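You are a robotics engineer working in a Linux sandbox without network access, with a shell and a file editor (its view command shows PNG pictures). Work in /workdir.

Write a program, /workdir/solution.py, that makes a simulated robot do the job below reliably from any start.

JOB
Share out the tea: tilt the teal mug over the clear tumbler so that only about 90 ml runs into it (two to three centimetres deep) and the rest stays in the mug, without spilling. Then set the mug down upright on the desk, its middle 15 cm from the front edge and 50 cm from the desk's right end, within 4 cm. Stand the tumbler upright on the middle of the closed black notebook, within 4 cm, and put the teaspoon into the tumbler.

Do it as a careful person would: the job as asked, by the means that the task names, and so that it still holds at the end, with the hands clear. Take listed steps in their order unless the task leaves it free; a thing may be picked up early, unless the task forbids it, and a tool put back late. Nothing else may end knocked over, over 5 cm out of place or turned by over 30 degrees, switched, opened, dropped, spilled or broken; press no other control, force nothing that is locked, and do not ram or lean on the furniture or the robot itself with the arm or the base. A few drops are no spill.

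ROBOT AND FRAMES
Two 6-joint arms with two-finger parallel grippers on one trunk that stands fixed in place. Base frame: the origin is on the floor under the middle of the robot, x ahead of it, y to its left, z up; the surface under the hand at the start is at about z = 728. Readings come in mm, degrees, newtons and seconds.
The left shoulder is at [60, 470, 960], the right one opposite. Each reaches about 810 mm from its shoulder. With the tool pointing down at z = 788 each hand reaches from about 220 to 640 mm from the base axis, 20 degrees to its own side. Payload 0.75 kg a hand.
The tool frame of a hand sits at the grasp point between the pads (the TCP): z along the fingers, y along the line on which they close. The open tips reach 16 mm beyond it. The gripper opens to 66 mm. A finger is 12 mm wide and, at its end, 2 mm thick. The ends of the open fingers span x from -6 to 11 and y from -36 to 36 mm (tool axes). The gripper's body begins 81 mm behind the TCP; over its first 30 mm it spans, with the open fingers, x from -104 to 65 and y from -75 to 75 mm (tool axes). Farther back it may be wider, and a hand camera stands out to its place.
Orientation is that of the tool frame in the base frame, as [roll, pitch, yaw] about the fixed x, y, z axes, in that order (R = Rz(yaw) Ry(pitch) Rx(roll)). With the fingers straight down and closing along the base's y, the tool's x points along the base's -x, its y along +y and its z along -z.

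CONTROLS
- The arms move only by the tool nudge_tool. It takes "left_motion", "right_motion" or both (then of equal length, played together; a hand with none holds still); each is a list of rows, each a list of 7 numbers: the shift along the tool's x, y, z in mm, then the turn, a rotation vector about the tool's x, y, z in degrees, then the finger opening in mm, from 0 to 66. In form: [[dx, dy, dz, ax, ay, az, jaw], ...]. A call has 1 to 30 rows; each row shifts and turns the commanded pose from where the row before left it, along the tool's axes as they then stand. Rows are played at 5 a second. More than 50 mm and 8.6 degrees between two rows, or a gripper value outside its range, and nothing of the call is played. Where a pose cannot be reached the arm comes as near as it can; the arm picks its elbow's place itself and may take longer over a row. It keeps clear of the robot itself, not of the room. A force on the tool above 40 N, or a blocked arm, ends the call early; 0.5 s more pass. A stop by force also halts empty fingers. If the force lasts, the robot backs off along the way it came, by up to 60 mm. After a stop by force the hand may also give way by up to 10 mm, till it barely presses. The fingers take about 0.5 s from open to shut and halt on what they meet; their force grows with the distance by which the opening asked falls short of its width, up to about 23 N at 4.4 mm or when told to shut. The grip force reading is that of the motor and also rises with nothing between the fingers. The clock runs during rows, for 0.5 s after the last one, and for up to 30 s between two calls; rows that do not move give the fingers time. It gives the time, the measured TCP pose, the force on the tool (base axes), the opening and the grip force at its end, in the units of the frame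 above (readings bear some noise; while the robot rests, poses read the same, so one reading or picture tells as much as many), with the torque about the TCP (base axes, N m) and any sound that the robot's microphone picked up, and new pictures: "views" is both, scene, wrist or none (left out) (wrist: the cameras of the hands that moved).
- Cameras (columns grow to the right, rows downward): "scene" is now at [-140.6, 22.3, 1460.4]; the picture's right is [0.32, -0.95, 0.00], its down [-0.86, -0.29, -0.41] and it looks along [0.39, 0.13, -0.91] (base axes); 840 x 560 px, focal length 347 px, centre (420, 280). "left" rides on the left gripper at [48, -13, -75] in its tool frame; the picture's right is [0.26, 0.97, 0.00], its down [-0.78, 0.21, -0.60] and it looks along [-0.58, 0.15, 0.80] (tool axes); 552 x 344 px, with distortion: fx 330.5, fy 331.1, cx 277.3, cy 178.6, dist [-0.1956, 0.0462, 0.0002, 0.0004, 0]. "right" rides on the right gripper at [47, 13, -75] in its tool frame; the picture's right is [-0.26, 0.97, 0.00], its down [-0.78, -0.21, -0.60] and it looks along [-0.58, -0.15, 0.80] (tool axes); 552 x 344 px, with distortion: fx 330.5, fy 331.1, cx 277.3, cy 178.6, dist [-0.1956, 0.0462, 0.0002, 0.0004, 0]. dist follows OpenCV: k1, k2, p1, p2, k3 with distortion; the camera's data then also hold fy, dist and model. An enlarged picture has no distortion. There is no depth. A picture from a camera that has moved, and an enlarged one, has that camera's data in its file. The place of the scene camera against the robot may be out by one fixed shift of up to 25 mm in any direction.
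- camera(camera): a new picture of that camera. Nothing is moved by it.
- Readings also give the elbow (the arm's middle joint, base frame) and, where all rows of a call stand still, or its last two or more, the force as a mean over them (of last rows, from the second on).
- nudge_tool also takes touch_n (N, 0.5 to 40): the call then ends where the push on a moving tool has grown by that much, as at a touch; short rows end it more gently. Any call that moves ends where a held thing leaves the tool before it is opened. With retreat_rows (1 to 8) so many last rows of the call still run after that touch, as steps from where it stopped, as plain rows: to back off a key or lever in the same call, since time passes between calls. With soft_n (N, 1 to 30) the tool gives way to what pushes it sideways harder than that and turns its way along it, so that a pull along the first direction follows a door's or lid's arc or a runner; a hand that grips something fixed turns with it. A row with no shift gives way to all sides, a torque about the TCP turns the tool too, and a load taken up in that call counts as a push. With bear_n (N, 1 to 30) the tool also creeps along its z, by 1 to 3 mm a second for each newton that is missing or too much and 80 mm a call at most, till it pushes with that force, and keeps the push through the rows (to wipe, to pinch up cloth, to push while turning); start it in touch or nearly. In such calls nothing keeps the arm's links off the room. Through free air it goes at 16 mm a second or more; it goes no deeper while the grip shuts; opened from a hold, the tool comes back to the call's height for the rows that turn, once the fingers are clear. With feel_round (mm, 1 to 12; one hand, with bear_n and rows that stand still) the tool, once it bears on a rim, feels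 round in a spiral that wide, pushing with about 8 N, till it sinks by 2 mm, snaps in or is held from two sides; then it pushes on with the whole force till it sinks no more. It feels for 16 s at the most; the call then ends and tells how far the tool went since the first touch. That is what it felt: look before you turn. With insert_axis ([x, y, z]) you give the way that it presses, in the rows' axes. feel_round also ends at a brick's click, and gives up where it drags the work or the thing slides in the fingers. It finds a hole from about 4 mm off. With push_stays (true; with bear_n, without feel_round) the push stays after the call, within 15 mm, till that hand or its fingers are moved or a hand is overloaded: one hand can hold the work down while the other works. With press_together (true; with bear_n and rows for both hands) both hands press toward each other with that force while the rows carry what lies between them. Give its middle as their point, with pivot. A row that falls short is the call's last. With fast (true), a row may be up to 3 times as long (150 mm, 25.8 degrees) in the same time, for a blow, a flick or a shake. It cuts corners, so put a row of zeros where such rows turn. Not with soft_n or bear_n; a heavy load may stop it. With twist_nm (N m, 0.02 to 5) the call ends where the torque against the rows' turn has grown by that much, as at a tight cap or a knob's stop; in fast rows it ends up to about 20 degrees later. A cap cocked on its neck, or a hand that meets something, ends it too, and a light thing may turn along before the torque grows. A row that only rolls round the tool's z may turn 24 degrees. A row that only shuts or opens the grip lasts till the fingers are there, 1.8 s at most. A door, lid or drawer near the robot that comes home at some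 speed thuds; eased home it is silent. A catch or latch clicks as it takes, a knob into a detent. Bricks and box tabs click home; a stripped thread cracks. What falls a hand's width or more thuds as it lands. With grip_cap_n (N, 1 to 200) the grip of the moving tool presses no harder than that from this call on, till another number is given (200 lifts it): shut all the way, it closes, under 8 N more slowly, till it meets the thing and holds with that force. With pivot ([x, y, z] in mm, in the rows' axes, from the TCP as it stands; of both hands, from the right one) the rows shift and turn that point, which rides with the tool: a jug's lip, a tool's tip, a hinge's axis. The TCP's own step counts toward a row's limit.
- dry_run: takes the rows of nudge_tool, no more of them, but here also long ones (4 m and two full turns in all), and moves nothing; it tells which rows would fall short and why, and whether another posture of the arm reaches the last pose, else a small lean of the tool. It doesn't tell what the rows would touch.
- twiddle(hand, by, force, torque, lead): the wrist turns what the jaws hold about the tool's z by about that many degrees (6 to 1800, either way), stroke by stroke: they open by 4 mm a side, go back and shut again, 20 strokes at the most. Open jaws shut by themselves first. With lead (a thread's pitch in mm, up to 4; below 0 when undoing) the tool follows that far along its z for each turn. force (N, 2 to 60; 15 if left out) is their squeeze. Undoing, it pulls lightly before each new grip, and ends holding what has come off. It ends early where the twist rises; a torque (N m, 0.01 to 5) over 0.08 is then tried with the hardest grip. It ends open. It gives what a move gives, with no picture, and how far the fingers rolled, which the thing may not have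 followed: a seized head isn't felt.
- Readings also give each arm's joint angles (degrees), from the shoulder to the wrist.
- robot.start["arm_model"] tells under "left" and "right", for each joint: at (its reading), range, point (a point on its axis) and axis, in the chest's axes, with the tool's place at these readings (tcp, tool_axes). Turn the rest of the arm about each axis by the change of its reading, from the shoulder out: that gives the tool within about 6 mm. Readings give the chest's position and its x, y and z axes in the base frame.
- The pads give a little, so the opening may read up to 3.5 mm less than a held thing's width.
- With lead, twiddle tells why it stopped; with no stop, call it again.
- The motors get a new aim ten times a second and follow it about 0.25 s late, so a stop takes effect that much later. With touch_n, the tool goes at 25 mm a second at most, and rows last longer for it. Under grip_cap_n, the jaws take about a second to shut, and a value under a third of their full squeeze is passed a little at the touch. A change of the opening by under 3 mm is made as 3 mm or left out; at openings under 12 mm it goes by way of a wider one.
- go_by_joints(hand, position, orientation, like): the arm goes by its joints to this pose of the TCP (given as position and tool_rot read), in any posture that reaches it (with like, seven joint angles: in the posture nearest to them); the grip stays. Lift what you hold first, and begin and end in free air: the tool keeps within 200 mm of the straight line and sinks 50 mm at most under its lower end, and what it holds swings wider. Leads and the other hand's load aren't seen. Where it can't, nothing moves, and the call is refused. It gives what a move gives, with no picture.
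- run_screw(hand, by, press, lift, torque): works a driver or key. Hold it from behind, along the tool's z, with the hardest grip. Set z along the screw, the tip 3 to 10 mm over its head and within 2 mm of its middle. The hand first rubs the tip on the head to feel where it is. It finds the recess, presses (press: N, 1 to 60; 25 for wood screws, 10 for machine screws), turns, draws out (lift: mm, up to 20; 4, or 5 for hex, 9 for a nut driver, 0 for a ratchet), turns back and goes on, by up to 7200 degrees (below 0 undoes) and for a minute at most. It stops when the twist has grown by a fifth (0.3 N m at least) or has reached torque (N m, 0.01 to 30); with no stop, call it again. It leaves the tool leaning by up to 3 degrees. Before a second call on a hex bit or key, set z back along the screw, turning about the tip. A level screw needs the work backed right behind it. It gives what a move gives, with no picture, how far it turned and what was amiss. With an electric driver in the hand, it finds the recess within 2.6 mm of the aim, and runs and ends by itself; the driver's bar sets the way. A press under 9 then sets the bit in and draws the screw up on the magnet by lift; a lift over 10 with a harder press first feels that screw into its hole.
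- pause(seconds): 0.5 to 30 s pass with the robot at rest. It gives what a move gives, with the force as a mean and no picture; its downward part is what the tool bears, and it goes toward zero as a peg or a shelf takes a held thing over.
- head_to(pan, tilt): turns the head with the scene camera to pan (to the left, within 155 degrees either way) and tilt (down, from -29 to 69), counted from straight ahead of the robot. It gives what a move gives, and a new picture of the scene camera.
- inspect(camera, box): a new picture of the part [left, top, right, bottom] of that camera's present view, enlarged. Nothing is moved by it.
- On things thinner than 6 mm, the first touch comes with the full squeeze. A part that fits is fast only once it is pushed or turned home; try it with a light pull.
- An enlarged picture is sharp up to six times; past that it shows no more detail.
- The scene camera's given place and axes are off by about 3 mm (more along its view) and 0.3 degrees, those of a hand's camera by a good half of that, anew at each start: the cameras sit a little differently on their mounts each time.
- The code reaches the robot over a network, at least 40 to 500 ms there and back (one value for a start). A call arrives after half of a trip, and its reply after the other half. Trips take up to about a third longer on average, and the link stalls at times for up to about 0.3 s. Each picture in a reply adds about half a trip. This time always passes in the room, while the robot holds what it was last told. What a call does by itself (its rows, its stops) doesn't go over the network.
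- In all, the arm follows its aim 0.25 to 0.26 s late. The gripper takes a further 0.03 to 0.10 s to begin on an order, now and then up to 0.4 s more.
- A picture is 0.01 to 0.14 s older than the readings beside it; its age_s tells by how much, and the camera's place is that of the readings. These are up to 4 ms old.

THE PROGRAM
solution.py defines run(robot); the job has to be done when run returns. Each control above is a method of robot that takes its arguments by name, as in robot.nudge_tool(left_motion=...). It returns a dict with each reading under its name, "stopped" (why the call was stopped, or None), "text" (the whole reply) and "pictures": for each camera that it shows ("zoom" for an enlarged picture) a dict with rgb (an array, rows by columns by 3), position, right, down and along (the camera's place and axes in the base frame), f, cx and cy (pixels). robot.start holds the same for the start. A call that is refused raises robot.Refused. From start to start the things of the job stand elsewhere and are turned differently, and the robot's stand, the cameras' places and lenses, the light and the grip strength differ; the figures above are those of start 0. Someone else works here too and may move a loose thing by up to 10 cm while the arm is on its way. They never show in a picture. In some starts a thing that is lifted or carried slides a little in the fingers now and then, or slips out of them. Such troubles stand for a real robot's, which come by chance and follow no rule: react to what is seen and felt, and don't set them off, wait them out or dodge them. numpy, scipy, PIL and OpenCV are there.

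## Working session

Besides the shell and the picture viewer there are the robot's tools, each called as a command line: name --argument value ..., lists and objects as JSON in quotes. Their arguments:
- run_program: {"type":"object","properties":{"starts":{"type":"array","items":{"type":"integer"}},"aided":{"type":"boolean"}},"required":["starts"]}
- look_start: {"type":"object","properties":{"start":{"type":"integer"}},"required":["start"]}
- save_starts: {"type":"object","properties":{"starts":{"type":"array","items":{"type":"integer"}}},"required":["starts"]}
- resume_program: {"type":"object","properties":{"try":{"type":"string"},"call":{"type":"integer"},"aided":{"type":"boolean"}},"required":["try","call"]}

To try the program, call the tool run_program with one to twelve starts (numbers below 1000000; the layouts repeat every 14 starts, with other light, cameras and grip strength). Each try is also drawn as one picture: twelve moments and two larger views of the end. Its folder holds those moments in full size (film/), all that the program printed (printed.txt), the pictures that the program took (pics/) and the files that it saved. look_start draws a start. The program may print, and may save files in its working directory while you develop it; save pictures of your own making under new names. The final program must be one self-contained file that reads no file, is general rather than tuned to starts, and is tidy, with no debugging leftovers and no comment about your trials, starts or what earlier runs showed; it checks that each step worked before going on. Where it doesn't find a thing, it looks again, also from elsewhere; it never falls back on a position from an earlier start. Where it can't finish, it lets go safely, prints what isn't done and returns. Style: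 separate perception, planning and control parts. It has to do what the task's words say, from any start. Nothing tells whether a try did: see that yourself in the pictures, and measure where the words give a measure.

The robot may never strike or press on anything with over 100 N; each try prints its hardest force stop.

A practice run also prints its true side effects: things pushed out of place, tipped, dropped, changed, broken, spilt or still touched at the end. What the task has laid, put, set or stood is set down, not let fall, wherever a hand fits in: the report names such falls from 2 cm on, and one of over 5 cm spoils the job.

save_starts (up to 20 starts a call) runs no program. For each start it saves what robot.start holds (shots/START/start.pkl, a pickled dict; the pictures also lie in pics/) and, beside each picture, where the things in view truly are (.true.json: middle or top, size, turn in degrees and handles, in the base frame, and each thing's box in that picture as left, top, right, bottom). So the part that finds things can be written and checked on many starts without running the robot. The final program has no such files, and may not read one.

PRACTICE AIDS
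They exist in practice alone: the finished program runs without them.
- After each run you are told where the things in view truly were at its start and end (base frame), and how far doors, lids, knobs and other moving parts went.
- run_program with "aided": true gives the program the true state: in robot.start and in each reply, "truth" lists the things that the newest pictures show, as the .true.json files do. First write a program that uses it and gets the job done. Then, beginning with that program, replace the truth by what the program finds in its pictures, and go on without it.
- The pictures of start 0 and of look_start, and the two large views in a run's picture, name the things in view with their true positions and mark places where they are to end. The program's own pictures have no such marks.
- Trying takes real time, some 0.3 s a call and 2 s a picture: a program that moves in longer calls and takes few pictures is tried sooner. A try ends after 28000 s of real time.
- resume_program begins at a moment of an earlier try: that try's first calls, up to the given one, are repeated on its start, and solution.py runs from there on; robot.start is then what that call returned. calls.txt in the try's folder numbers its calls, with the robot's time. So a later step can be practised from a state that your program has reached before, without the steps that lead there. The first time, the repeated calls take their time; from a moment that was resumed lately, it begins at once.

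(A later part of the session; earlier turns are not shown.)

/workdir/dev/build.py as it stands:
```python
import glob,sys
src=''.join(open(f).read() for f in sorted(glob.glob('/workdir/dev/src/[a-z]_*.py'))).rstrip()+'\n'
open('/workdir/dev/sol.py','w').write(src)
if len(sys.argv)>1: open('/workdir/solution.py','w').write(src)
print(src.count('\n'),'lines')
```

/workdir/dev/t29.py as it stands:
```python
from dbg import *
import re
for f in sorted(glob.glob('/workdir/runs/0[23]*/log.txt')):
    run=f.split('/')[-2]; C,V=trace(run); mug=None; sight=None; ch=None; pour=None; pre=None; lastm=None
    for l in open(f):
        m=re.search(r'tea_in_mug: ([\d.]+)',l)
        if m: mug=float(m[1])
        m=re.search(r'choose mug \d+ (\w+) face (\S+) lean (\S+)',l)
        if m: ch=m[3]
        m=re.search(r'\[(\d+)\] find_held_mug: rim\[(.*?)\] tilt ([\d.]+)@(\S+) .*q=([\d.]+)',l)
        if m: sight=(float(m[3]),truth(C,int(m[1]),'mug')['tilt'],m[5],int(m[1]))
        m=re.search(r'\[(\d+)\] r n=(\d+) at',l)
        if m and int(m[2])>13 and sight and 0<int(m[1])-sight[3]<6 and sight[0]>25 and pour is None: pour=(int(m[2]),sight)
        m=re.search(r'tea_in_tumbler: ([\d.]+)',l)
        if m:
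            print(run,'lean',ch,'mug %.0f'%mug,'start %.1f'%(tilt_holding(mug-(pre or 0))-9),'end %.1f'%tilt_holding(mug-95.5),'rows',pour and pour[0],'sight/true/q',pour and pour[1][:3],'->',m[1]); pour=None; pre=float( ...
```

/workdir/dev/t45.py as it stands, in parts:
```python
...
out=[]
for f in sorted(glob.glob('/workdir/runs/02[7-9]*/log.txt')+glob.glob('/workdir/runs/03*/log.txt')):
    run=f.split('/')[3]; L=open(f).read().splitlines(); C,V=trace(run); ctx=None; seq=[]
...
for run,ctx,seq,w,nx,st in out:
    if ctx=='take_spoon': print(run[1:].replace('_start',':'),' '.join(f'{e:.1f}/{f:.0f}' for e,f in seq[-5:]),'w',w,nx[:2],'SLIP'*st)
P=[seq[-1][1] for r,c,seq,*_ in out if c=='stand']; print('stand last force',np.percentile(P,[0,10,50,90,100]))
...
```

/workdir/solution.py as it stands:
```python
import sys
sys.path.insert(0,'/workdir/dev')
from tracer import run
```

run_program --starts '[119,313,118,308,135,111]' --aided true

```text
start 119: the program ran to its end; ended at 284 s after 148 calls; force stops 0; side effects: none; picture: runs/032_start119/film.png
truly, at the start (base frame, mm): mug middle [301.0, -261.0, 775.0], turned 163.0 degrees; tumbler middle [352.0, -41.0, 774.0], turned -109.0 degrees; desk front top [285.0, -100.0, 728.0], turned -90.0 degrees; notebook middle [269.0, 124.0, 734.0], turned -86.0 degrees; teaspoon middle [351.0, 269.0, 735.0], turned -7.0 degrees; altgr key middle [480.0, 74.0, 736.0], slid to -0.0 (shut 0.0, open 2.0); menu key middle [481.0, 50.0, 736.0], slid to -0.0 (shut 0.0, open 2.0); monitor screen middle [659.0, 80.0, 1051.0], turned to -0.0 degrees (shut 0.0, open 12.0); right ctrl key middle [481.0, 27.0, 736.0], slid to -0.0 (shut 0.0, open 2.0); space bar middle [479.0, 143.0, 736.0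], slid to -0.0 (shut 0.0, open 2.0); left key middle [482.0, 1.0, 736.0], slid to -0.0 (shut 0.0, open 2.0); point key middle [499.0, 82.0, 738.0], slid to -0.0 (shut 0.0, open 2.0); slash key middle [499.0, 64.0, 738.0], slid to -0.0 (shut 0.0, open 2.0); comma key middle [499.0, 100.0, 738.0], slid to -0.0 (shut 0.0, open 2.0); m key middle [498.0, 117.0, 738.0], slid to -0.0 (shut 0.0, open 2.0); right shift key middle [500.0, 36.0, 738.0], slid to -0.0 (shut 0.0, open 2.0)
truly, at the end (base frame, mm): mug middle [297.0, -276.0, 775.0], turned -160.0 degrees; tumbler middle [273.0, 119.0, 787.0], turned -105.0 degrees; desk front top [285.0, -100.0, 728.0], turned -90.0 degrees; notebook middle [269.0, 124.0, 734.0], turned -86.0 degrees; teaspoon middle [263.0, 112.0, 808.0], turned 36.0 degrees; right speaker power switch middle [620.0, -483.0, 1109.0], turned to -11.0 degrees (shut -11.0, open 11.0); left speaker power switch middle [636.0, 460.0, 1104.0], turned to -11.0 degrees (shut -11.0, open 11.0); microfibre cloth middle [329.0, 694.0, 731.0], its own corners [[163.0, 864.0, 731.0], [161.0, 540.0, 732.0], [484.0, 532.0, 731.0], [486.0, 855.0, 733.0]], 100% lying open; condenser microphone middle [500.0, -530.0, 738.0], turned 87.0 degrees; headphone volume knob middle [618.0, -490.0, 849.0], turned to 0.0 degrees (shut 0.0, open 270.0); main volume knob middle [623.0, -461.0, 842.0], turned to 45.0 degrees (shut 0.0, open 270.0); headphone plug middle [628.0, -492.0, 822.0], turned -100.0 degrees; monitor mix knob middle [636.0, -392.0, 848.0], turned to 135.0 degrees (shut 0.0, open 270.0); wireless mouse middle [545.0, -338.0, 752.0], turned -104.0 degrees; input two gain knob middle [639.0, -373.0, 849.0], turned to 0.0 degrees (shut 0.0, open 270.0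); right mouse button middle [570.0, -360.0, 762.0], slid to -0.0 (shut 0.0, open 1.0)
truly, parts that move: altgr key slides from 0 (shut) to 2 (open) mm: -0 at the start, -0 to -0 on the way, -0 at the end; menu key slides from 0 (shut) to 2 (open) mm: -0 at the start, -0 to -0 on the way, -0 at the end; monitor screen turns from 0 (shut) to 12 (open) degrees: -0 at the start, -0 to -0 on the way, -0 at the end; right ctrl key slides from 0 (shut) to 2 (open) mm: -0 at the start, -0 to -0 on the way, -0 at the end; space bar slides from 0 (shut) to 2 (open) mm: -0 at the start, -0 to -0 on the way, -0 at the end; left key slides from 0 (shut) to 2 (open) mm: -0 at the start, -0 to -0 on the way, -0 at the end; point key slides from 0 (shut) to 2 (open) mm: -0 at the start, -0 to -0 on the way, -0 at the end; slash key slides from 0 (shut) to 2 (open) mm: -0 at the start, -0 to -0 on the way, -0 at the end
The tumbler holds 85 ml.
The job is done.

start 313: the program ran to its end; ended at 300 s after 159 calls; force stops 0; side effects: none; picture: runs/032_start313/film.png
truly, at the start (base frame, mm): mug middle [446.0, -212.0, 775.0], turned 86.0 degrees; tumbler middle [338.0, -93.0, 774.0], turned -162.0 degrees; desk front top [385.0, -100.0, 728.0], turned -90.0 degrees; notebook middle [360.0, 96.0, 734.0], turned -82.0 degrees; teaspoon middle [289.0, 328.0, 735.0], turned -66.0 degrees; altgr key middle [580.0, 73.0, 736.0], slid to -0.0 (shut 0.0, open 2.0); space bar middle [579.0, 143.0, 736.0], slid to -0.0 (shut 0.0, open 2.0); menu key middle [581.0, 50.0, 736.0], slid to -0.0 (shut 0.0, open 2.0); right ctrl key middle [581.0, 27.0, 736.0], slid to -0.0 (shut 0.0, open 2.0); comma key middle [599.0, 99.0, 738.0], slid to -0.0 (shut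 0.0, open 2.0); m key middle [598.0, 117.0, 738.0], slid to -0.0 (shut 0.0, open 2.0); point key middle [599.0, 82.0, 738.0], slid to -0.0 (shut 0.0, open 2.0); n key middle [598.0, 135.0, 738.0], slid to -0.0 (shut 0.0, open 2.0); slash key middle [599.0, 64.0, 738.0], slid to -0.0 (shut 0.0, open 2.0); b key middle [597.0, 152.0, 738.0], slid to -0.0 (shut 0.0, open 2.0); alt key middle [578.0, 212.0, 736.0], slid to -0.0 (shut 0.0, open 2.0)
truly, at the end (base frame, mm): mug middle [390.0, -275.0, 775.0], turned -162.0 degrees; tumbler middle [366.0, 89.0, 787.0], turned -161.0 degrees; desk front top [385.0, -100.0, 728.0], turned -90.0 degrees; notebook middle [360.0, 96.0, 734.0], turned -82.0 degrees; teaspoon middle [360.0, 78.0, 809.0], turned 49.0 degrees; microfibre cloth middle [429.0, 694.0, 731.0], its own corners [[264.0, 864.0, 731.0], [262.0, 540.0, 732.0], [585.0, 532.0, 731.0], [587.0, 855.0, 733.0]], 100% lying open; condenser microphone middle [600.0, -530.0, 738.0], turned 87.0 degrees
truly, parts that move: altgr key slides from 0 (shut) to 2 (open) mm: -0 at the start, -0 to -0 on the way, -0 at the end; space bar slides from 0 (shut) to 2 (open) mm: -0 at the start, -0 to -0 on the way, -0 at the end; menu key slides from 0 (shut) to 2 (open) mm: -0 at the start, -0 to -0 on the way, -0 at the end; right ctrl key slides from 0 (shut) to 2 (open) mm: -0 at the start, -0 to -0 on the way, -0 at the end; comma key slides from 0 (shut) to 2 (open) mm: -0 at the start, -0 to -0 on the way, -0 at the end; m key slides from 0 (shut) to 2 (open) mm: -0 at the start, -0 to -0 on the way, -0 at the end; point key slides from 0 (shut) to 2 (open) mm: -0 at the start, -0 to -0 on the way, -0 at the end; n key slides from 0 (shut) to 2 (open) mm: -0 at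 the start, -0 to -0 on the way, -0 at the end
The tumbler holds 89 ml.
The job is done.

start 118: the program ran to its end; ended at 311 s after 151 calls; force stops 0; side effects: none; picture: runs/032_start118/film.png
truly, at the start (base frame, mm): mug middle [345.0, -184.0, 775.0], turned 23.0 degrees; tumbler middle [331.0, -39.0, 774.0], turned 104.0 degrees; desk front top [335.0, -150.0, 728.0], turned -90.0 degrees; notebook middle [392.0, 122.0, 734.0], turned 92.0 degrees; teaspoon middle [297.0, 301.0, 735.0], turned -107.0 degrees; space bar middle [529.0, 93.0, 736.0], slid to -0.0 (shut 0.0, open 2.0); altgr key middle [530.0, 23.0, 736.0], slid to -0.0 (shut 0.0, open 2.0); alt key middle [528.0, 163.0, 736.0], slid to -0.0 (shut 0.0, open 2.0); menu key middle [531.0, 0.0, 736.0], slid to -0.0 (shut 0.0, open 2.0); n key middle [548.0, 85.0, 738.0], slid to -0.0 (shut 0.0, open 2.0); b key middle [547.0, 102.0, 738.0], slid to -0.0 (shut 0.0, open 2.0); opt key middle [527.0, 185.0, 736.0], slid to -0.0 (shut 0.0, open 2.0); m key middle [548.0, 67.0, 738.0], slid to -0.0 (shut 0.0, open 2.0); v key middle [547.0, 120.0, 738.0], slid to -0.0 (shut 0.0, open 2.0); comma key middle [549.0, 49.0, 738.0], slid to -0.0 (shut 0.0, open 2.0); c key middle [547.0, 137.0, 738.0], slid to -0.0 (shut 0.0, open 2.0)
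truly, at the end (base frame, mm): mug middle [361.0, -319.0, 775.0], turned 12.0 degrees; tumbler middle [399.0, 124.0, 787.0], turned 123.0 degrees; desk front top [335.0, -150.0, 728.0], turned -90.0 degrees; notebook middle [392.0, 122.0, 734.0], turned 92.0 degrees; teaspoon middle [393.0, 113.0, 809.0], turned 60.0 degrees; microfibre cloth middle [379.0, 644.0, 731.0], its own corners [[214.0, 814.0, 731.0], [211.0, 490.0, 732.0], [535.0, 482.0, 731.0], [537.0, 805.0, 733.0]], 100% lying open; wireless mouse middle [595.0, -388.0, 752.0], turned -104.0 degrees; condenser microphone middle [550.0, -580.0, 738.0], turned 87.0 degrees; memory card middle [496.0, -218.0, 729.0], turned -78.0 degrees; mouse pad middle [580.0, -396.0, 729.0], turned -98.0 degrees; right mouse button middle [619.0, -410.0, 762.0], slid to -0.0 (shut 0.0, open 1.0); headphone volume knob middle [668.0, -540.0, 849.0], turned to 0.0 degrees (shut 0.0, open 270.0); main volume knob middle [673.0, -511.0, 842.0], turned to 45.0 degrees (shut 0.0, open 270.0); monitor mix knob middle [686.0, -442.0, 848.0], turned to 135.0 degrees (shut 0.0, open 270.0); input two gain knob middle [689.0, -423.0, 849.0], turned to 0.0 degrees (shut 0.0, open 270.0); floppy disk middle [595.0, 555.0, 730.0], turned -84.0 degrees
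truly, parts that move: space bar slides from 0 (shut) to 2 (open) mm: -0 at the start, -0 to -0 on the way, -0 at the end; altgr key slides from 0 (shut) to 2 (open) mm: -0 at the start, -0 to -0 on the way, -0 at the end; alt key slides from 0 (shut) to 2 (open) mm: -0 at the start, -0 to -0 on the way, -0 at the end; menu key slides from 0 (shut) to 2 (open) mm: -0 at the start, -0 to -0 on the way, -0 at the end; n key slides from 0 (shut) to 2 (open) mm: -0 at the start, -0 to -0 on the way, -0 at the end; b key slides from 0 (shut) to 2 (open) mm: -0 at the start, -0 to -0 on the way, -0 at the end; opt key slides from 0 (shut) to 2 (open) mm: -0 at the start, -0 to -0 on the way, -0 at the end; m key slides from 0 (shut) to 2 (open) mm: -0 at the start, -0 to -0 on the way, -0 at the end
The tumbler holds 86 ml.
The job is done.

start 308: the program ran to its end; ended at 395 s after 219 calls; force stops 0; side effects: none; picture: runs/032_start308/film.png
truly, at the start (base frame, mm): mug middle [378.0, -285.0, 775.0], turned -93.0 degrees; tumbler middle [289.0, -140.0, 774.0], turned -37.0 degrees; desk front top [335.0, -100.0, 728.0], turned -90.0 degrees; notebook middle [371.0, 76.0, 734.0], turned 149.0 degrees; teaspoon middle [320.0, 323.0, 735.0], turned -180.0 degrees; menu key middle [531.0, 50.0, 736.0], slid to -0.0 (shut 0.0, open 2.0); right ctrl key middle [531.0, 27.0, 736.0], slid to -0.0 (shut 0.0, open 2.0); altgr key middle [530.0, 74.0, 736.0], slid to -0.0 (shut 0.0, open 2.0); left key middle [532.0, 1.0, 736.0], slid to -0.0 (shut 0.0, open 2.0); down key middle [532.0, -16.0, 736.0], slid to -0.0 (shut 0.0, open 2.0); monitor power button middle [671.0, -215.0, 868.0], slid to -0.0 (shut 0.0, open 2.0); slash key middle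 [549.0, 64.0, 738.0], slid to -0.0 (shut 0.0, open 2.0); right shift key middle [550.0, 36.0, 738.0], slid to -0.0 (shut 0.0, open 2.0); right key middle [533.0, -34.0, 736.0], slid to -0.0 (shut 0.0, open 2.0); point key middle [549.0, 82.0, 738.0], slid to -0.0 (shut 0.0, open 2.0); comma key middle [549.0, 100.0, 738.0], slid to -0.0 (shut 0.0, open 2.0)
truly, at the end (base frame, mm): mug middle [348.0, -274.0, 775.0], turned -178.0 degrees; tumbler middle [370.0, 74.0, 787.0], turned 143.0 degrees; desk front top [335.0, -100.0, 728.0], turned -90.0 degrees; notebook middle [371.0, 76.0, 734.0], turned 149.0 degrees; teaspoon middle [360.0, 67.0, 808.0], turned 41.0 degrees; microfibre cloth middle [379.0, 694.0, 731.0], its own corners [[213.0, 864.0, 731.0], [211.0, 540.0, 732.0], [534.0, 532.0, 731.0], [536.0, 855.0, 733.0]], 100% lying open; condenser microphone middle [550.0, -530.0, 738.0], turned 87.0 degrees; headphone volume knob middle [668.0, -490.0, 849.0], turned to 0.0 degrees (shut 0.0, open 270.0); main volume knob middle [673.0, -461.0, 842.0], turned to 45.0 degrees (shut 0.0, open 270.0); wireless mouse middle [595.0, -338.0, 752.0], turned -104.0 degrees; mouse pad middle [580.0, -346.0, 729.0], turned -98.0 degrees; right mouse button middle [620.0, -360.0, 762.0], slid to -0.0 (shut 0.0, open 1.0); headphone plug middle [678.0, -492.0, 822.0], turned -100.0 degrees; monitor mix knob middle [686.0, -392.0, 848.0], turned to 135.0 degrees (shut 0.0, open 270.0)
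truly, parts that move: menu key slides from 0 (shut) to 2 (open) mm: -0 at the start, -0 to -0 on the way, -0 at the end; right ctrl key slides from 0 (shut) to 2 (open) mm: -0 at the start, -0 to -0 on the way, -0 at the end; altgr key slides from 0 (shut) to 2 (open) mm: -0 at the start, -0 to -0 on the way, -0 at the end; left key slides from 0 (shut) to 2 (open) mm: -0 at the start, -0 to -0 on the way, -0 at the end; down key slides from 0 (shut) to 2 (open) mm: -0 at the start, -0 to -0 on the way, -0 at the end; monitor power button slides from 0 (shut) to 2 (open) mm: -0 at the start, -0 to -0 on the way, -0 at the end; slash key slides from 0 (shut) to 2 (open) mm: -0 at the start, -0 to -0 on the way, -0 at the end; right shift key slides from 0 (shut) to 2 (open) mm: -0 at the start, -0 to -0 on the way, -0 at the end
The tumbler holds 56 ml.
The tumbler holds 86 ml.
The job is done.

start 135: the program ran to its end; ended at 391 s after 204 calls; force stops 0; side effects: none; picture: runs/032_start135/film.png
truly, at the start (base frame, mm): mug middle [297.0, -211.0, 775.0], turned 42.0 degrees; tumbler middle [433.0, -158.0, 774.0], turned 177.0 degrees; desk front top [378.0, -95.0, 728.0], turned -135.0 degrees; notebook middle [483.0, 35.0, 734.0], turned 38.0 degrees; teaspoon middle [639.0, 270.0, 735.0], turned 128.0 degrees; memory card middle [444.0, -257.0, 729.0], turned -123.0 degrees; enter key middle [513.0, -243.0, 736.0], slid to -0.0 (shut 0.0, open 2.0); keypad point key middle [525.0, -230.0, 736.0], slid to -0.0 (shut 0.0, open 2.0)
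truly, at the end (base frame, mm): mug middle [272.0, -219.0, 775.0], turned 58.0 degrees; tumbler middle [485.0, 35.0, 787.0], turned 135.0 degrees; desk front top [378.0, -95.0, 728.0], turned -135.0 degrees; notebook middle [483.0, 35.0, 734.0], turned 38.0 degrees; teaspoon middle [484.0, 22.0, 808.0], turned 100.0 degrees; right speaker power switch middle [344.0, -603.0, 1109.0], turned to -11.0 degrees (shut -11.0, open 11.0); monitor mix knob middle [420.0, -550.0, 848.0], turned to 135.0 degrees (shut 0.0, open 270.0); input two gain knob middle [436.0, -538.0, 849.0], turned to 0.0 degrees (shut 0.0, open 270.0); main volume knob middle [362.0, -590.0, 842.0], turned to 45.0 degrees (shut 0.0, open 270.0); headphone volume knob middle [338.0, -607.0, 849.0], turned to 0.0 degrees (shut 0.0, open 270.0); input one gain knob middle [471.0, -514.0, 849.0], turned to 0.0 degrees (shut 0.0, open 270.0); headphone plug middle [344.0, -615.0, 822.0], turned -145.0 degrees; monitor power button middle [535.0, -415.0, 868.0], slid to -0.0 (shut 0.0, open 2.0); right mouse button middle [396.0, -481.0, 762.0], slid to -0.0 (shut 0.0, open 1.0); scroll wheel middle [409.0, -473.0, 760.0], turned to 0.0 degrees (shut 0.0, open 360.0); wireless mouse middle [394.0, -448.0, 752.0], turned -149.0 degrees
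truly, parts that move: enter key slides from 0 (shut) to 2 (open) mm: -0 at the start, -0 to -0 on the way, -0 at the end; keypad point key slides from 0 (shut) to 2 (open) mm: -0 at the start, -0 to -0 on the way, -0 at the end; monitor mix knob turns from 0 (shut) to 270 (open) degrees: 135 at the start, 135 to 135 on the way, 135 at the end; input two gain knob turns from 0 (shut) to 270 (open) degrees: 0 at the start, 0 to 0 on the way, 0 at the end; main volume knob turns from 0 (shut) to 270 (open) degrees: 45 at the start, 45 to 45 on the way, 45 at the end; headphone volume knob turns from 0 (shut) to 270 (open) degrees: 0 at the start, 0 to 0 on the way, 0 at the end; right mouse button slides from 0 (shut) to 1 (open) mm: -0 at the start, -0 to -0 on the way, -0 at the end; left mouse button slides from 0 (shut) to 1 (open) mm: -0 at the start, -0 to -0 on the way, -0 at the end
The tumbler holds 91 ml.
The job is done.

start 111: the program ran to its end; ended at 317 s after 154 calls; force stops 0; side effects: none; picture: runs/032_start111/film.png
truly, at the start (base frame, mm): mug middle [348.0, -197.0, 775.0], turned -139.0 degrees; tumbler middle [315.0, -60.0, 774.0], turned -8.0 degrees; desk front top [335.0, -100.0, 728.0], turned -90.0 degrees; notebook middle [391.0, 122.0, 734.0], turned -92.0 degrees; teaspoon middle [343.0, 312.0, 735.0], turned -136.0 degrees; memory card middle [496.0, -168.0, 729.0], turned -78.0 degrees; enter key middle [534.0, -110.0, 736.0], slid to -0.0 (shut 0.0, open 2.0); keypad point key middle [534.0, -92.0, 736.0], slid to -0.0 (shut 0.0, open 2.0); keypad zero key middle [533.0, -66.0, 736.0], slid to -0.0 (shut 0.0, open 2.0); keypad equals key middle [553.0, -109.0, 738.0], slid to -0.0 (shut 0.0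, open 2.0); keypad three key middle [552.0, -92.0, 738.0], slid to -0.0 (shut 0.0, open 2.0); right key middle [533.0, -34.0, 736.0], slid to -0.0 (shut 0.0, open 2.0); keypad two key middle [552.0, -74.0, 738.0], slid to -0.0 (shut 0.0, open 2.0); keypad one key middle [552.0, -56.0, 738.0], slid to -0.0 (shut 0.0, open 2.0); down key middle [532.0, -16.0, 736.0], slid to -0.0 (shut 0.0, open 2.0); keypad plus key middle [571.0, -109.0, 739.0], slid to -0.0 (shut 0.0, open 2.0)
truly, at the end (base frame, mm): mug middle [366.0, -278.0, 775.0], turned -15.0 degrees; tumbler middle [393.0, 115.0, 787.0], turned -12.0 degrees; desk front top [335.0, -100.0, 728.0], turned -90.0 degrees; notebook middle [391.0, 122.0, 734.0], turned -92.0 degrees; teaspoon middle [383.0, 106.0, 809.0], turned 51.0 degrees; microfibre cloth middle [379.0, 694.0, 731.0], its own corners [[214.0, 864.0, 731.0], [212.0, 540.0, 732.0], [535.0, 532.0, 731.0], [537.0, 855.0, 733.0]], 100% lying open; condenser microphone middle [550.0, -530.0, 738.0], turned 87.0 degrees; headphone volume knob middle [668.0, -490.0, 849.0], turned to 0.0 degrees (shut 0.0, open 270.0); wireless mouse middle [595.0, -338.0, 752.0], turned -104.0 degrees; main volume knob middle [673.0, -461.0, 842.0], turned to 45.0 degrees (shut 0.0, open 270.0); mouse pad middle [580.0, -346.0, 729.0], turned -98.0 degrees; right mouse button middle [619.0, -360.0, 762.0], slid to -0.0 (shut 0.0, open 1.0); headphone plug middle [678.0, -492.0, 822.0], turned -100.0 degrees; monitor mix knob middle [686.0, -392.0, 848.0], turned to 135.0 degrees (shut 0.0, open 270.0)
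truly, parts that move: enter key slides from 0 (shut) to 2 (open) mm: -0 at the start, -0 to -0 on the way, -0 at the end; keypad point key slides from 0 (shut) to 2 (open) mm: -0 at the start, -0 to -0 on the way, -0 at the end; keypad zero key slides from 0 (shut) to 2 (open) mm: -0 at the start, -0 to -0 on the way, -0 at the end; keypad equals key slides from 0 (shut) to 2 (open) mm: -0 at the start, -0 to -0 on the way, -0 at the end; keypad three key slides from 0 (shut) to 2 (open) mm: -0 at the start, -0 to -0 on the way, -0 at the end; right key slides from 0 (shut) to 2 (open) mm: -0 at the start, -0 to -0 on the way, -0 at the end; keypad two key slides from 0 (shut) to 2 (open) mm: -0 at the start, -0 to -0 on the way, -0 at the end; keypad one key slides from 0 (shut) to 2 (open) mm: -0 at the start, -0 to -0 on the way, -0 at the end
The tumbler holds 84 ml.
The job is done.
```

```bash
cd /workdir/dev; sed -i "s#glob.glob('/workdir/runs/02\[7-9\]\*/log.txt')+glob.glob('/workdir/runs/03\*/log.txt')#glob.glob('/workdir/runs/032*/log.txt')#; s/if ctx=='take_spoon': print(run/if 1: print(ctx,run/" t45.py; python t45.py; grep -n "tea_in\|pour\|MISHAP" ../runs/032_start308/log.txt | cut -c1-200; python t29.py 2>&1 | tail -30
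```

```text
stand 32:111 0.8/3 0.8/2 0.3/2 1.8/5 3.8/11 w 39.6 ['39.6', '39.6'] 
stand 32:111 1.1/3 0.8/3 1.1/2 1.4/5 3.4/10 w 40.0 ['40.0', '40.0'] 
take_spoon 32:111 1.4/6 0.8/6 1.0/5 2.1/10 4.0/16 w 6.8 ['6.8', '6.8'] 
stand 32:118 0.4/3 0.4/4 0.4/4 1.6/8 3.5/16 w 39.6 ['39.6', '39.6'] 
stand 32:118 -0.5/2 -0.6/3 -0.9/5 1.0/6 2.8/8 w 39.8 ['39.8', '39.8'] 
take_spoon 32:118 1.4/8 1.5/7 1.7/7 2.2/11 3.8/21 w 7.3 ['7.3', '7.3'] 
stand 32:119 1.4/4 0.5/3 1.6/3 1.4/5 3.1/8 w 40.0 ['40.0', '40.0'] 
stand 32:119 -2.4/3 -1.9/3 -2.0/3 -1.3/5 0.7/10 w 39.6 ['39.6', '39.6'] 
take_spoon 32:119 0.3/6 -0.6/7 0.2/6 1.2/9 3.1/18 w 7.2 ['7.2', '7.2'] 
stand 32:135 -0.5/3 0.1/4 -0.4/4 0.0/5 1.8/10 w 40.0 ['40.0', '40.0'] 
stand 32:135 -1.7/2 -0.7/3 1.1/6 2.7/6 4.3/7 w 39.6 ['39.6', '39.6'] 
stand 32:135 0.7/2 1.8/5 3.3/5 5.1/6 6.9/8 w 39.6 ['39.6', '39.6'] 
take_spoon 32:135 1.4/6 -0.2/6 0.7/6 1.4/8 3.2/10 w 7.0 ['7.0', '7.0'] 
stand 32:308 0.3/3 0.2/2 0.6/3 0.6/4 2.5/8 w 39.4 ['39.4', '39.4'] 
stand 32:308 2.0/2 -0.1/1 1.2/3 2.7/6 4.5/7 w 39.8 ['39.8', '39.8'] 
stand 32:308 0.2/2 -0.0/3 1.6/6 3.2/6 4.5/9 w 40.1 ['40.1', '40.1'] 
take_spoon 32:308 0.6/6 2.0/6 2.6/6 1.7/8 3.5/16 w 7.6 ['7.6', '7.6'] 
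stand 32:313 0.2/3 -0.3/3 0.4/5 2.2/7 4.2/12 w 40.3 ['40.3', '40.3'] 
stand 32:313 0.4/2 0.1/3 1.7/7 3.6/6 5.6/9 w 40.0 ['40.0', '40.0'] 
take_spoon 32:313 -0.4/7 -0.4/7 -0.4/7 0.3/11 2.1/22 w 1.3 ['1.3', '1.3'] 
stand last force [ 6.9  7.4  8.8 11.6 15.9]
free max [3.1 3.3 3.9 4.4 4.9]
24:  [19] tea_in_mug: 142.3 q=1.00 pic=19
38:pour [29] mug[377.0, -288.0, 893.0]/-95.0/2 tum[289.0, -140.0, 774.0]/-37.0/0 not[371.0, 76.0, 734.0]/149.0/0 tea[320.0, 323.0, 735.0]/-180.0/0
58:  [44] tea_in_tumbler: 56.3 q=0.83 pic=44
59:pour [44] mug[269.0, -80.0, 913.0]/-170.0/30 tum[289.0, -140.0, 774.0]/-37.0/0 not[371.0, 76.0, 734.0]/149.0/0 tea[320.0, 323.0, 735.0]/-180.0/0
81:  [61] tea_in_tumbler: 86.1 q=1.00 pic=61
027_start109 lean 12 mug 132 start 47.5 end 75.8 rows 24 sight/true/q (47.1, 47, '0.82') -> 80.0
027_start110 lean -12 mug 113 start 51.0 end 81.6 rows 25 sight/true/q (50.9, 51, '0.86') -> 87.8
027_start111 lean 12 mug 148 start 44.9 end 72.0 rows 23 sight/true/q (45.3, 46, '0.95') -> 87.0
027_start112 lean 12 mug 121 start 49.5 end 79.0 rows 24 sight/true/q (49.6, 50, '0.90') -> 93.7
027_start113 lean 12 mug 142 start 46.0 end 73.5 rows 23 sight/true/q (46.2, 47, '0.85') -> 94.7
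027_start118 lean 12 mug 116 start 50.4 end 80.5 rows 25 sight/true/q (50.5, 51, '0.79') -> 88.1
027_start119 lean 12 mug 110 start 51.3 end 82.3 rows 25 sight/true/q (51.5, 52, '0.80') -> 87.5
027_start120 lean 12 mug 144 start 45.5 end 72.8 rows 23 sight/true/q (45.2, 46, '0.86') -> 80.0
027_start121 lean 12 mug 138 start 46.7 end 74.5 rows 24 sight/true/q (46.9, 47, '0.86') -> 86.4
028_start135 lean 12 mug 113 start 50.9 end 81.4 rows 25 sight/true/q (51.3, 51, '0.80') -> 89.0
028_start149 lean 12 mug 113 start 50.8 end 81.3 rows 19 sight/true/q (49.4, 52, '0.60') -> 88.8
028_start163 lean 12 mug 156 start 43.6 end 70.2 rows 23 sight/true/q (40.2, 40, '0.80') -> 83.5
028_start177 lean 12 mug 152 start 44.2 end 71.1 rows 23 sight/true/q (44.5, 45, '0.79') -> 80.1
028_start191 lean 12 mug 140 start 46.2 end 73.8 rows 23 sight/true/q (46.4, 47, '0.81') -> 83.8
028_start205 lean 12 mug 121 start 49.6 end 79.1 rows 24 sight/true/q (49.5, 50, '0.82') -> 89.2
029_start135 lean 12 mug 113 start 50.9 end 81.4 rows 25 sight/true/q (50.9, 51, '0.82') -> 92.0
029_start149 lean 12 mug 114 start 50.8 end 81.2 rows 25 sight/true/q (51.0, 51, '0.81') -> 88.1
029_start191 lean 12 mug 140 start 46.3 end 73.9 rows 23 sight/true/q (46.0, 46, '0.87') -> 86.0
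029_start205 lean 12 mug 120 start 49.6 end 79.1 rows 24 sight/true/q (49.4, 50, '0.86') -> 88.9
031_start308 lean 12 mug 142 start 45.9 end 73.4 rows 23 sight/true/q (45.8, 46, '0.89') -> 55.1
031_start308 lean 12 mug 142 start 55.7 end 73.4 rows 19 sight/true/q (55.8, 56, '0.89') -> 87.1
031_start310 lean 12 mug 140 start 46.3 end 73.9 rows 23 sight/true/q (46.3, 47, '0.90') -> 86.6
031_start313 lean 12 mug 139 start 46.5 end 74.2 rows 23 sight/true/q (46.3, 47, '0.89') -> 89.9
032_start111 lean 12 mug 148 start 44.9 end 72.0 rows 23 sight/true/q (45.1, 45, '0.97') -> 84.4
032_start118 lean 12 mug 116 start 50.4 end 80.4 rows 24 sight/true/q (50.1, 50, '0.87') -> 86.2
032_start119 lean 12 mug 111 start 51.3 end 82.2 rows 25 sight/true/q (51.5, 52, '0.81') -> 85.1
032_start135 lean 12 mug 113 start 50.9 end 81.4 rows 25 sight/true/q (50.7, 51, '0.89') -> 90.9
032_start308 lean 12 mug 142 start 45.9 end 73.3 rows 23 sight/true/q (45.4, 46, '0.89') -> 56.3
032_start308 lean 12 mug 142 start 55.9 end 73.3 rows 19 sight/true/q (55.9, 56, '0.88') -> 86.1
032_start313 lean 12 mug 139 start 46.4 end 74.1 rows 23 sight/true/q (46.6, 47, '0.89') -> 89.1
```

```bash
cd /workdir/dev; sed -n 38,82p ../runs/032_start308/log.txt | cut -c1-200; grep -n -A28 "^take_spoon" ../runs/032_start313/log.txt | cut -c1-200
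```

```text
pour [29] mug[377.0, -288.0, 893.0]/-95.0/2 tum[289.0, -140.0, 774.0]/-37.0/0 not[371.0, 76.0, 734.0]/149.0/0 tea[320.0, 323.0, 735.0]/-180.0/0
  [30] r n=23 at [284.9 -58.9 942.8] err [-1.4 -1.7 -4.7] w=6.8 f=-5.8 t=68
  [31] find_gripped_mug: rim[ 287.8 -104.1  946.4] tilt 33.8@-90 hNone q=0.94 pic=31
  grip [ 35.5   2.9 -28.2] [ -0.2  10.9 -56.3] drift [-0.7 -6.6 -0.6]
  [32] find_tumbler: rim[ 289.8 -138.1  818.7] tilt 0.0@170 hNone q=0.70 pic=32
  [33] find_held_mug: rim[ 284.1 -100.5  941.4] tilt 32.9@-94 hNone q=0.81 pic=33
  sighted grip [ 37.3   6.  -27.5] [  0.8  12.7 -55.9] drift [ 6.  -4.7  4.4]
  [34] r n=7 at [292.6 -67.9 923.4] err [ 2.8 -1.5  3.1] w=6.8 f=1.3 t=73
  [35] r n=2 at [288.6 -66.2 921.3] err [-1.2  0.2  1. ] w=6.8 f=2.8 t=74
  [36] find_held_mug: rim[ 287.  -108.7  907.1] tilt 44.5@-89 hNone q=0.85 pic=36
  sighted grip [ 39.9   4.2 -27.8] [  2.3  11.7 -56.1] drift [ 6.2 -5.3  6. ]
  [37] r n=4 at [291.1 -65.  909. ] err [-0.7  0.   0.6] w=6.8 f=1.9 t=76
  [38] find_held_mug: rim[ 288.7 -107.6  894.2] tilt 45.4@-90 hNone q=0.89 pic=38
  sighted grip [ 40.1   4.  -27.8] [  2.4  11.6 -56.1] drift [ 6.5 -5.3  5.8]
  [39] find_tumbler: rim[ 289.8 -138.1  818.7] tilt 0.0@164 hNone q=0.60 pic=39
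  [40] find_gripped_mug: rim[ 294.1 -109.5  901.1] tilt 47.5@-89 hNone q=0.91 pic=40
  [41] r n=23 at [291.8 -63.3 906.6] err [-0.4 -0.8 -1.6] w=6.1 f=-9.5 t=85
  [42] r n=9 at [291.8 -59.6 955.4] err [-0.4 -0.4  0.1] w=6.1 f=-12.8 t=87
  [43] find_gripped_mug: rim[ 292.  -103.9  961. ] tilt 31.2@-84 hNone q=0.88 pic=43
  grip [ 35.1  -1.4 -27.6] [  6.1   9.  -56.3] drift [ 6.5 -5.3  5.8]
  [44] tea_in_tumbler: 56.3 q=0.83 pic=44
pour [44] mug[269.0, -80.0, 913.0]/-170.0/30 tum[289.0, -140.0, 774.0]/-37.0/0 not[371.0, 76.0, 734.0]/149.0/0 tea[320.0, 323.0, 735.0]/-180.0/0
  [45] r n=7 at [304.9 -65.6 948.1] err [ 0.5 -1.6 -0.9] w=6.1 f=-8.7 t=92
  [46] find_gripped_mug: rim[ 295.5 -108.9  943. ] tilt 44.5@-100 hNone q=0.80 pic=46
  grip [ 35.1  -1.7 -27.4] [  6.1   8.7 -56.3] drift [ 6.5 -5.3  5.8]
  [47] find_tumbler: rim[ 289.9 -138.3  818.7] tilt 0.0@-37 hNone q=0.67 pic=47
  [48] find_held_mug: rim[ 289.5 -106.3  937.5] tilt 43.2@-102 hNone q=0.90 pic=48
  sighted grip [ 37.4   0.9 -26.7] [  7.4  10.1 -55.9] drift [ 7.7 -4.2  4.5]
  [49] r n=8 at [310.5 -74.9 926.7] err [ 1.8 -0.1  4. ] w=6.1 f=3.8 t=98
  [50] r n=2 at [308.6 -76.4 920.9] err [-0.1 -1.6 -1.8] w=6.1 f=1.0 t=99
  [51] r n=2 at [307.8 -76.3 920.7] err [-0.9 -1.5 -2. ] w=6.1 f=-6.2 t=100
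  [52] find_held_mug: rim[ 289.9 -115.6  897.5] tilt 54.4@-98 hNone q=0.91 pic=52
  sighted grip [ 39.6  -1.9 -26.8] [  8.6   8.5 -56. ] drift [ 8.9 -4.8  6.7]
  [53] r n=3 at [313.3 -74.3 914.2] err [0.5 0.2 2.6] w=6.1 f=3.2 t=102
  [54] r n=2 at [312.9 -74.4 911.6] err [ 0.1  0.1 -0. ] w=6.1 f=2.9 t=103
  [55] find_held_mug: rim[ 293.8 -113.2  886.5] tilt 55.9@-100 hNone q=0.88 pic=55
  sighted grip [ 39.6  -2.6 -27. ] [  8.6   8.1 -56.1] drift [ 8.8 -4.6  7.4]
  [56] find_tumbler: rim[ 289.5 -138.1  818.7] tilt 0.0@-50 hNone q=0.64 pic=56
  [57] find_gripped_mug: rim[ 302.  -119.9  898.4] tilt 57.2@-116 hNone q=0.87 pic=57
  [58] r n=19 at [311.  -72.  909.2] err [-3.1 -0.8 -2.1] w=5.9 f=-14.5 t=111
  [59] r n=9 at [314.3 -66.4 960.2] err [-0.6 -0.1  0.1] w=5.9 f=-14.0 t=113
  [60] find_gripped_mug: rim[ 302.9 -113.5  956.7] tilt 46.8@-118 hNone q=0.86 pic=60
  grip [ 36.3   5.3 -31.8] [  7.6  20.6 -52.9] drift [ 8.8 -4.6  7.4]
  [61] tea_in_tumbler: 86.1 q=1.00 pic=61
stand_mug [61] mug[288.0, -72.0, 912.0]/176.0/46 tum[289.0, -140.0, 774.0]/-37.0/0 not[371.0, 76.0, 734.0]/149.0/0 tea[320.0, 323.0, 735.0]/-180.0/0
155:take_spoon [129] mug[390.0, -275.0, 775.0]/-162.0/0 tum[366.0, 89.0, 787.0]/-161.0/0 not[360.0, 96.0, 734.0]/-82.0/0 tea[289.0, 328.0, 735.0]/-66.0/0
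156-  choose teaspoon 12 left face -65 lean 10
157-  [130] l n=23 at [277.5 367.  817. ] err [ 2.8 -2.2 -0. ] w=66.0 f=6.2 t=246
158-  [131] find_spoon: [282.5 325.9 728. ] yaw 297 q=0.80 m=0.72 pic=131
159-  [132] l n=8 at [267.7 353.4 774.1] err [ 0.  -1.1  0.3] w=49.9 f=7.1 t=249
160-  [133] find_spoon: [283.9 328.1 728. ] yaw 298 q=0.83 m=0.73 pic=133
161-  [134] l n=4 at [269.4 355.9 756.4] err [ 0.6 -0.6  1.6] w=32.0 f=6.9 t=250
162-  [135] l n=2 at [268.6 356.5 754.3] err [-0.9  0.6  0.3] w=32.0 f=7.0 t=251
163-  [136] l n=2 at [268.3 356.9 752.7] err [-1.2  1.   0.7] w=32.0 f=7.4 t=252
164-  [137] l n=2 at [267.7 356.9 749.6] err [-1.8  1.  -0.4] w=32.0 f=7.4 t=254
165-  [138] l n=2 at [267.3 357.7 747.6] err [-2.2  1.8 -0.4] w=32.0 f=6.6 t=254
166-  [139] l n=2 at [266.7 358.  745.6] err [-2.8  2.1 -0.4] w=32.0 f=6.9 t=256
167-  [140] l n=2 at [266.6 358.  744.3] err [-2.9  2.1  0.3] w=31.7 f=11.2 t=257
168-  [141] l n=2 at [266.9 358.1 744.1] err [-2.6  2.2  2.1] w=31.7 f=21.9 t=258
169-  [142] l n=2 at [266.5 357.8 744.3] err [-0.6 -0.5  0.9] w=32.0 f=-7.1 t=259
170-  [143] l n=3 at [263.7 358.1 744.4] err [-3.4 -0.2  1. ] w=1.3 f=0.8 t=260
171-  [144] l n=13 at [262.8 358.5 854.1] err [-0.9  0.4 -0.3] w=1.3 f=-11.2 t=263
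172-  grip [-32.2   0.   15.8] [-10.    0.  -56.4] drift [-9.4 -0.5  0. ]
173-  [145] l n=19 at [292.4 183.6 908.3] err [ 0.4  1.8 -0.6] w=1.3 f=-0.9 t=268
174-  [146] l n=19 at [346.   69.2 952.2] err [-0.7  0.6  0.2] w=1.3 f=4.6 t=272
175-  grip [-32.2   0.   15.8] [-10.    0.  -56.4] drift [-9.4 -0.5  0. ]
176-  [147] find_tumbler_on: rim[366.6  88.5 831.7] tilt 0.0@0 hNone q=0.72 pic=147
177-  [148] find_held_spoon: [-19.   8.   0.] q=0.00 pic=148
178-  [149] l n=5 at [366.9  60.  951.3] err [ 1.2 -0.6 -0.7] w=1.3 f=1.9 t=278
179-  [150] l n=20 at [372.1  67.  857.6] err [-0.  -0.1  2.9] w=1.3 f=6.4 t=282
180-  [151] l n=3 at [373.4  67.4 857.4] err [1.2 0.8 0. ] w=32.2 f=4.7 t=284
181-  [152] l n=7 at [407.6 101.2 884.2] err [-0.5 -0.7 -3.6] w=32.2 f=-8.2 t=286
182-recover [152] mug[390.0, -275.0, 775.0]/-162.0/0 tum[366.0, 89.0, 787.0]/-161.0/0 not[360.0, 96.0, 734.0]/-82.0/0 tea[360.0, 78.0, 809.0]/49.0/55
183-  [153] l n=5 at [408.2 102.8 918.3] err [0.6 1.6 0.3] w=32.2 f=-8.2 t=287
```

```bash
cd /workdir/dev; python build.py x; awk 'length>120{print FILENAME": "FNR}' ../solution.py; cd ..; python -c "import solution"
```

```text
1720 lines
```

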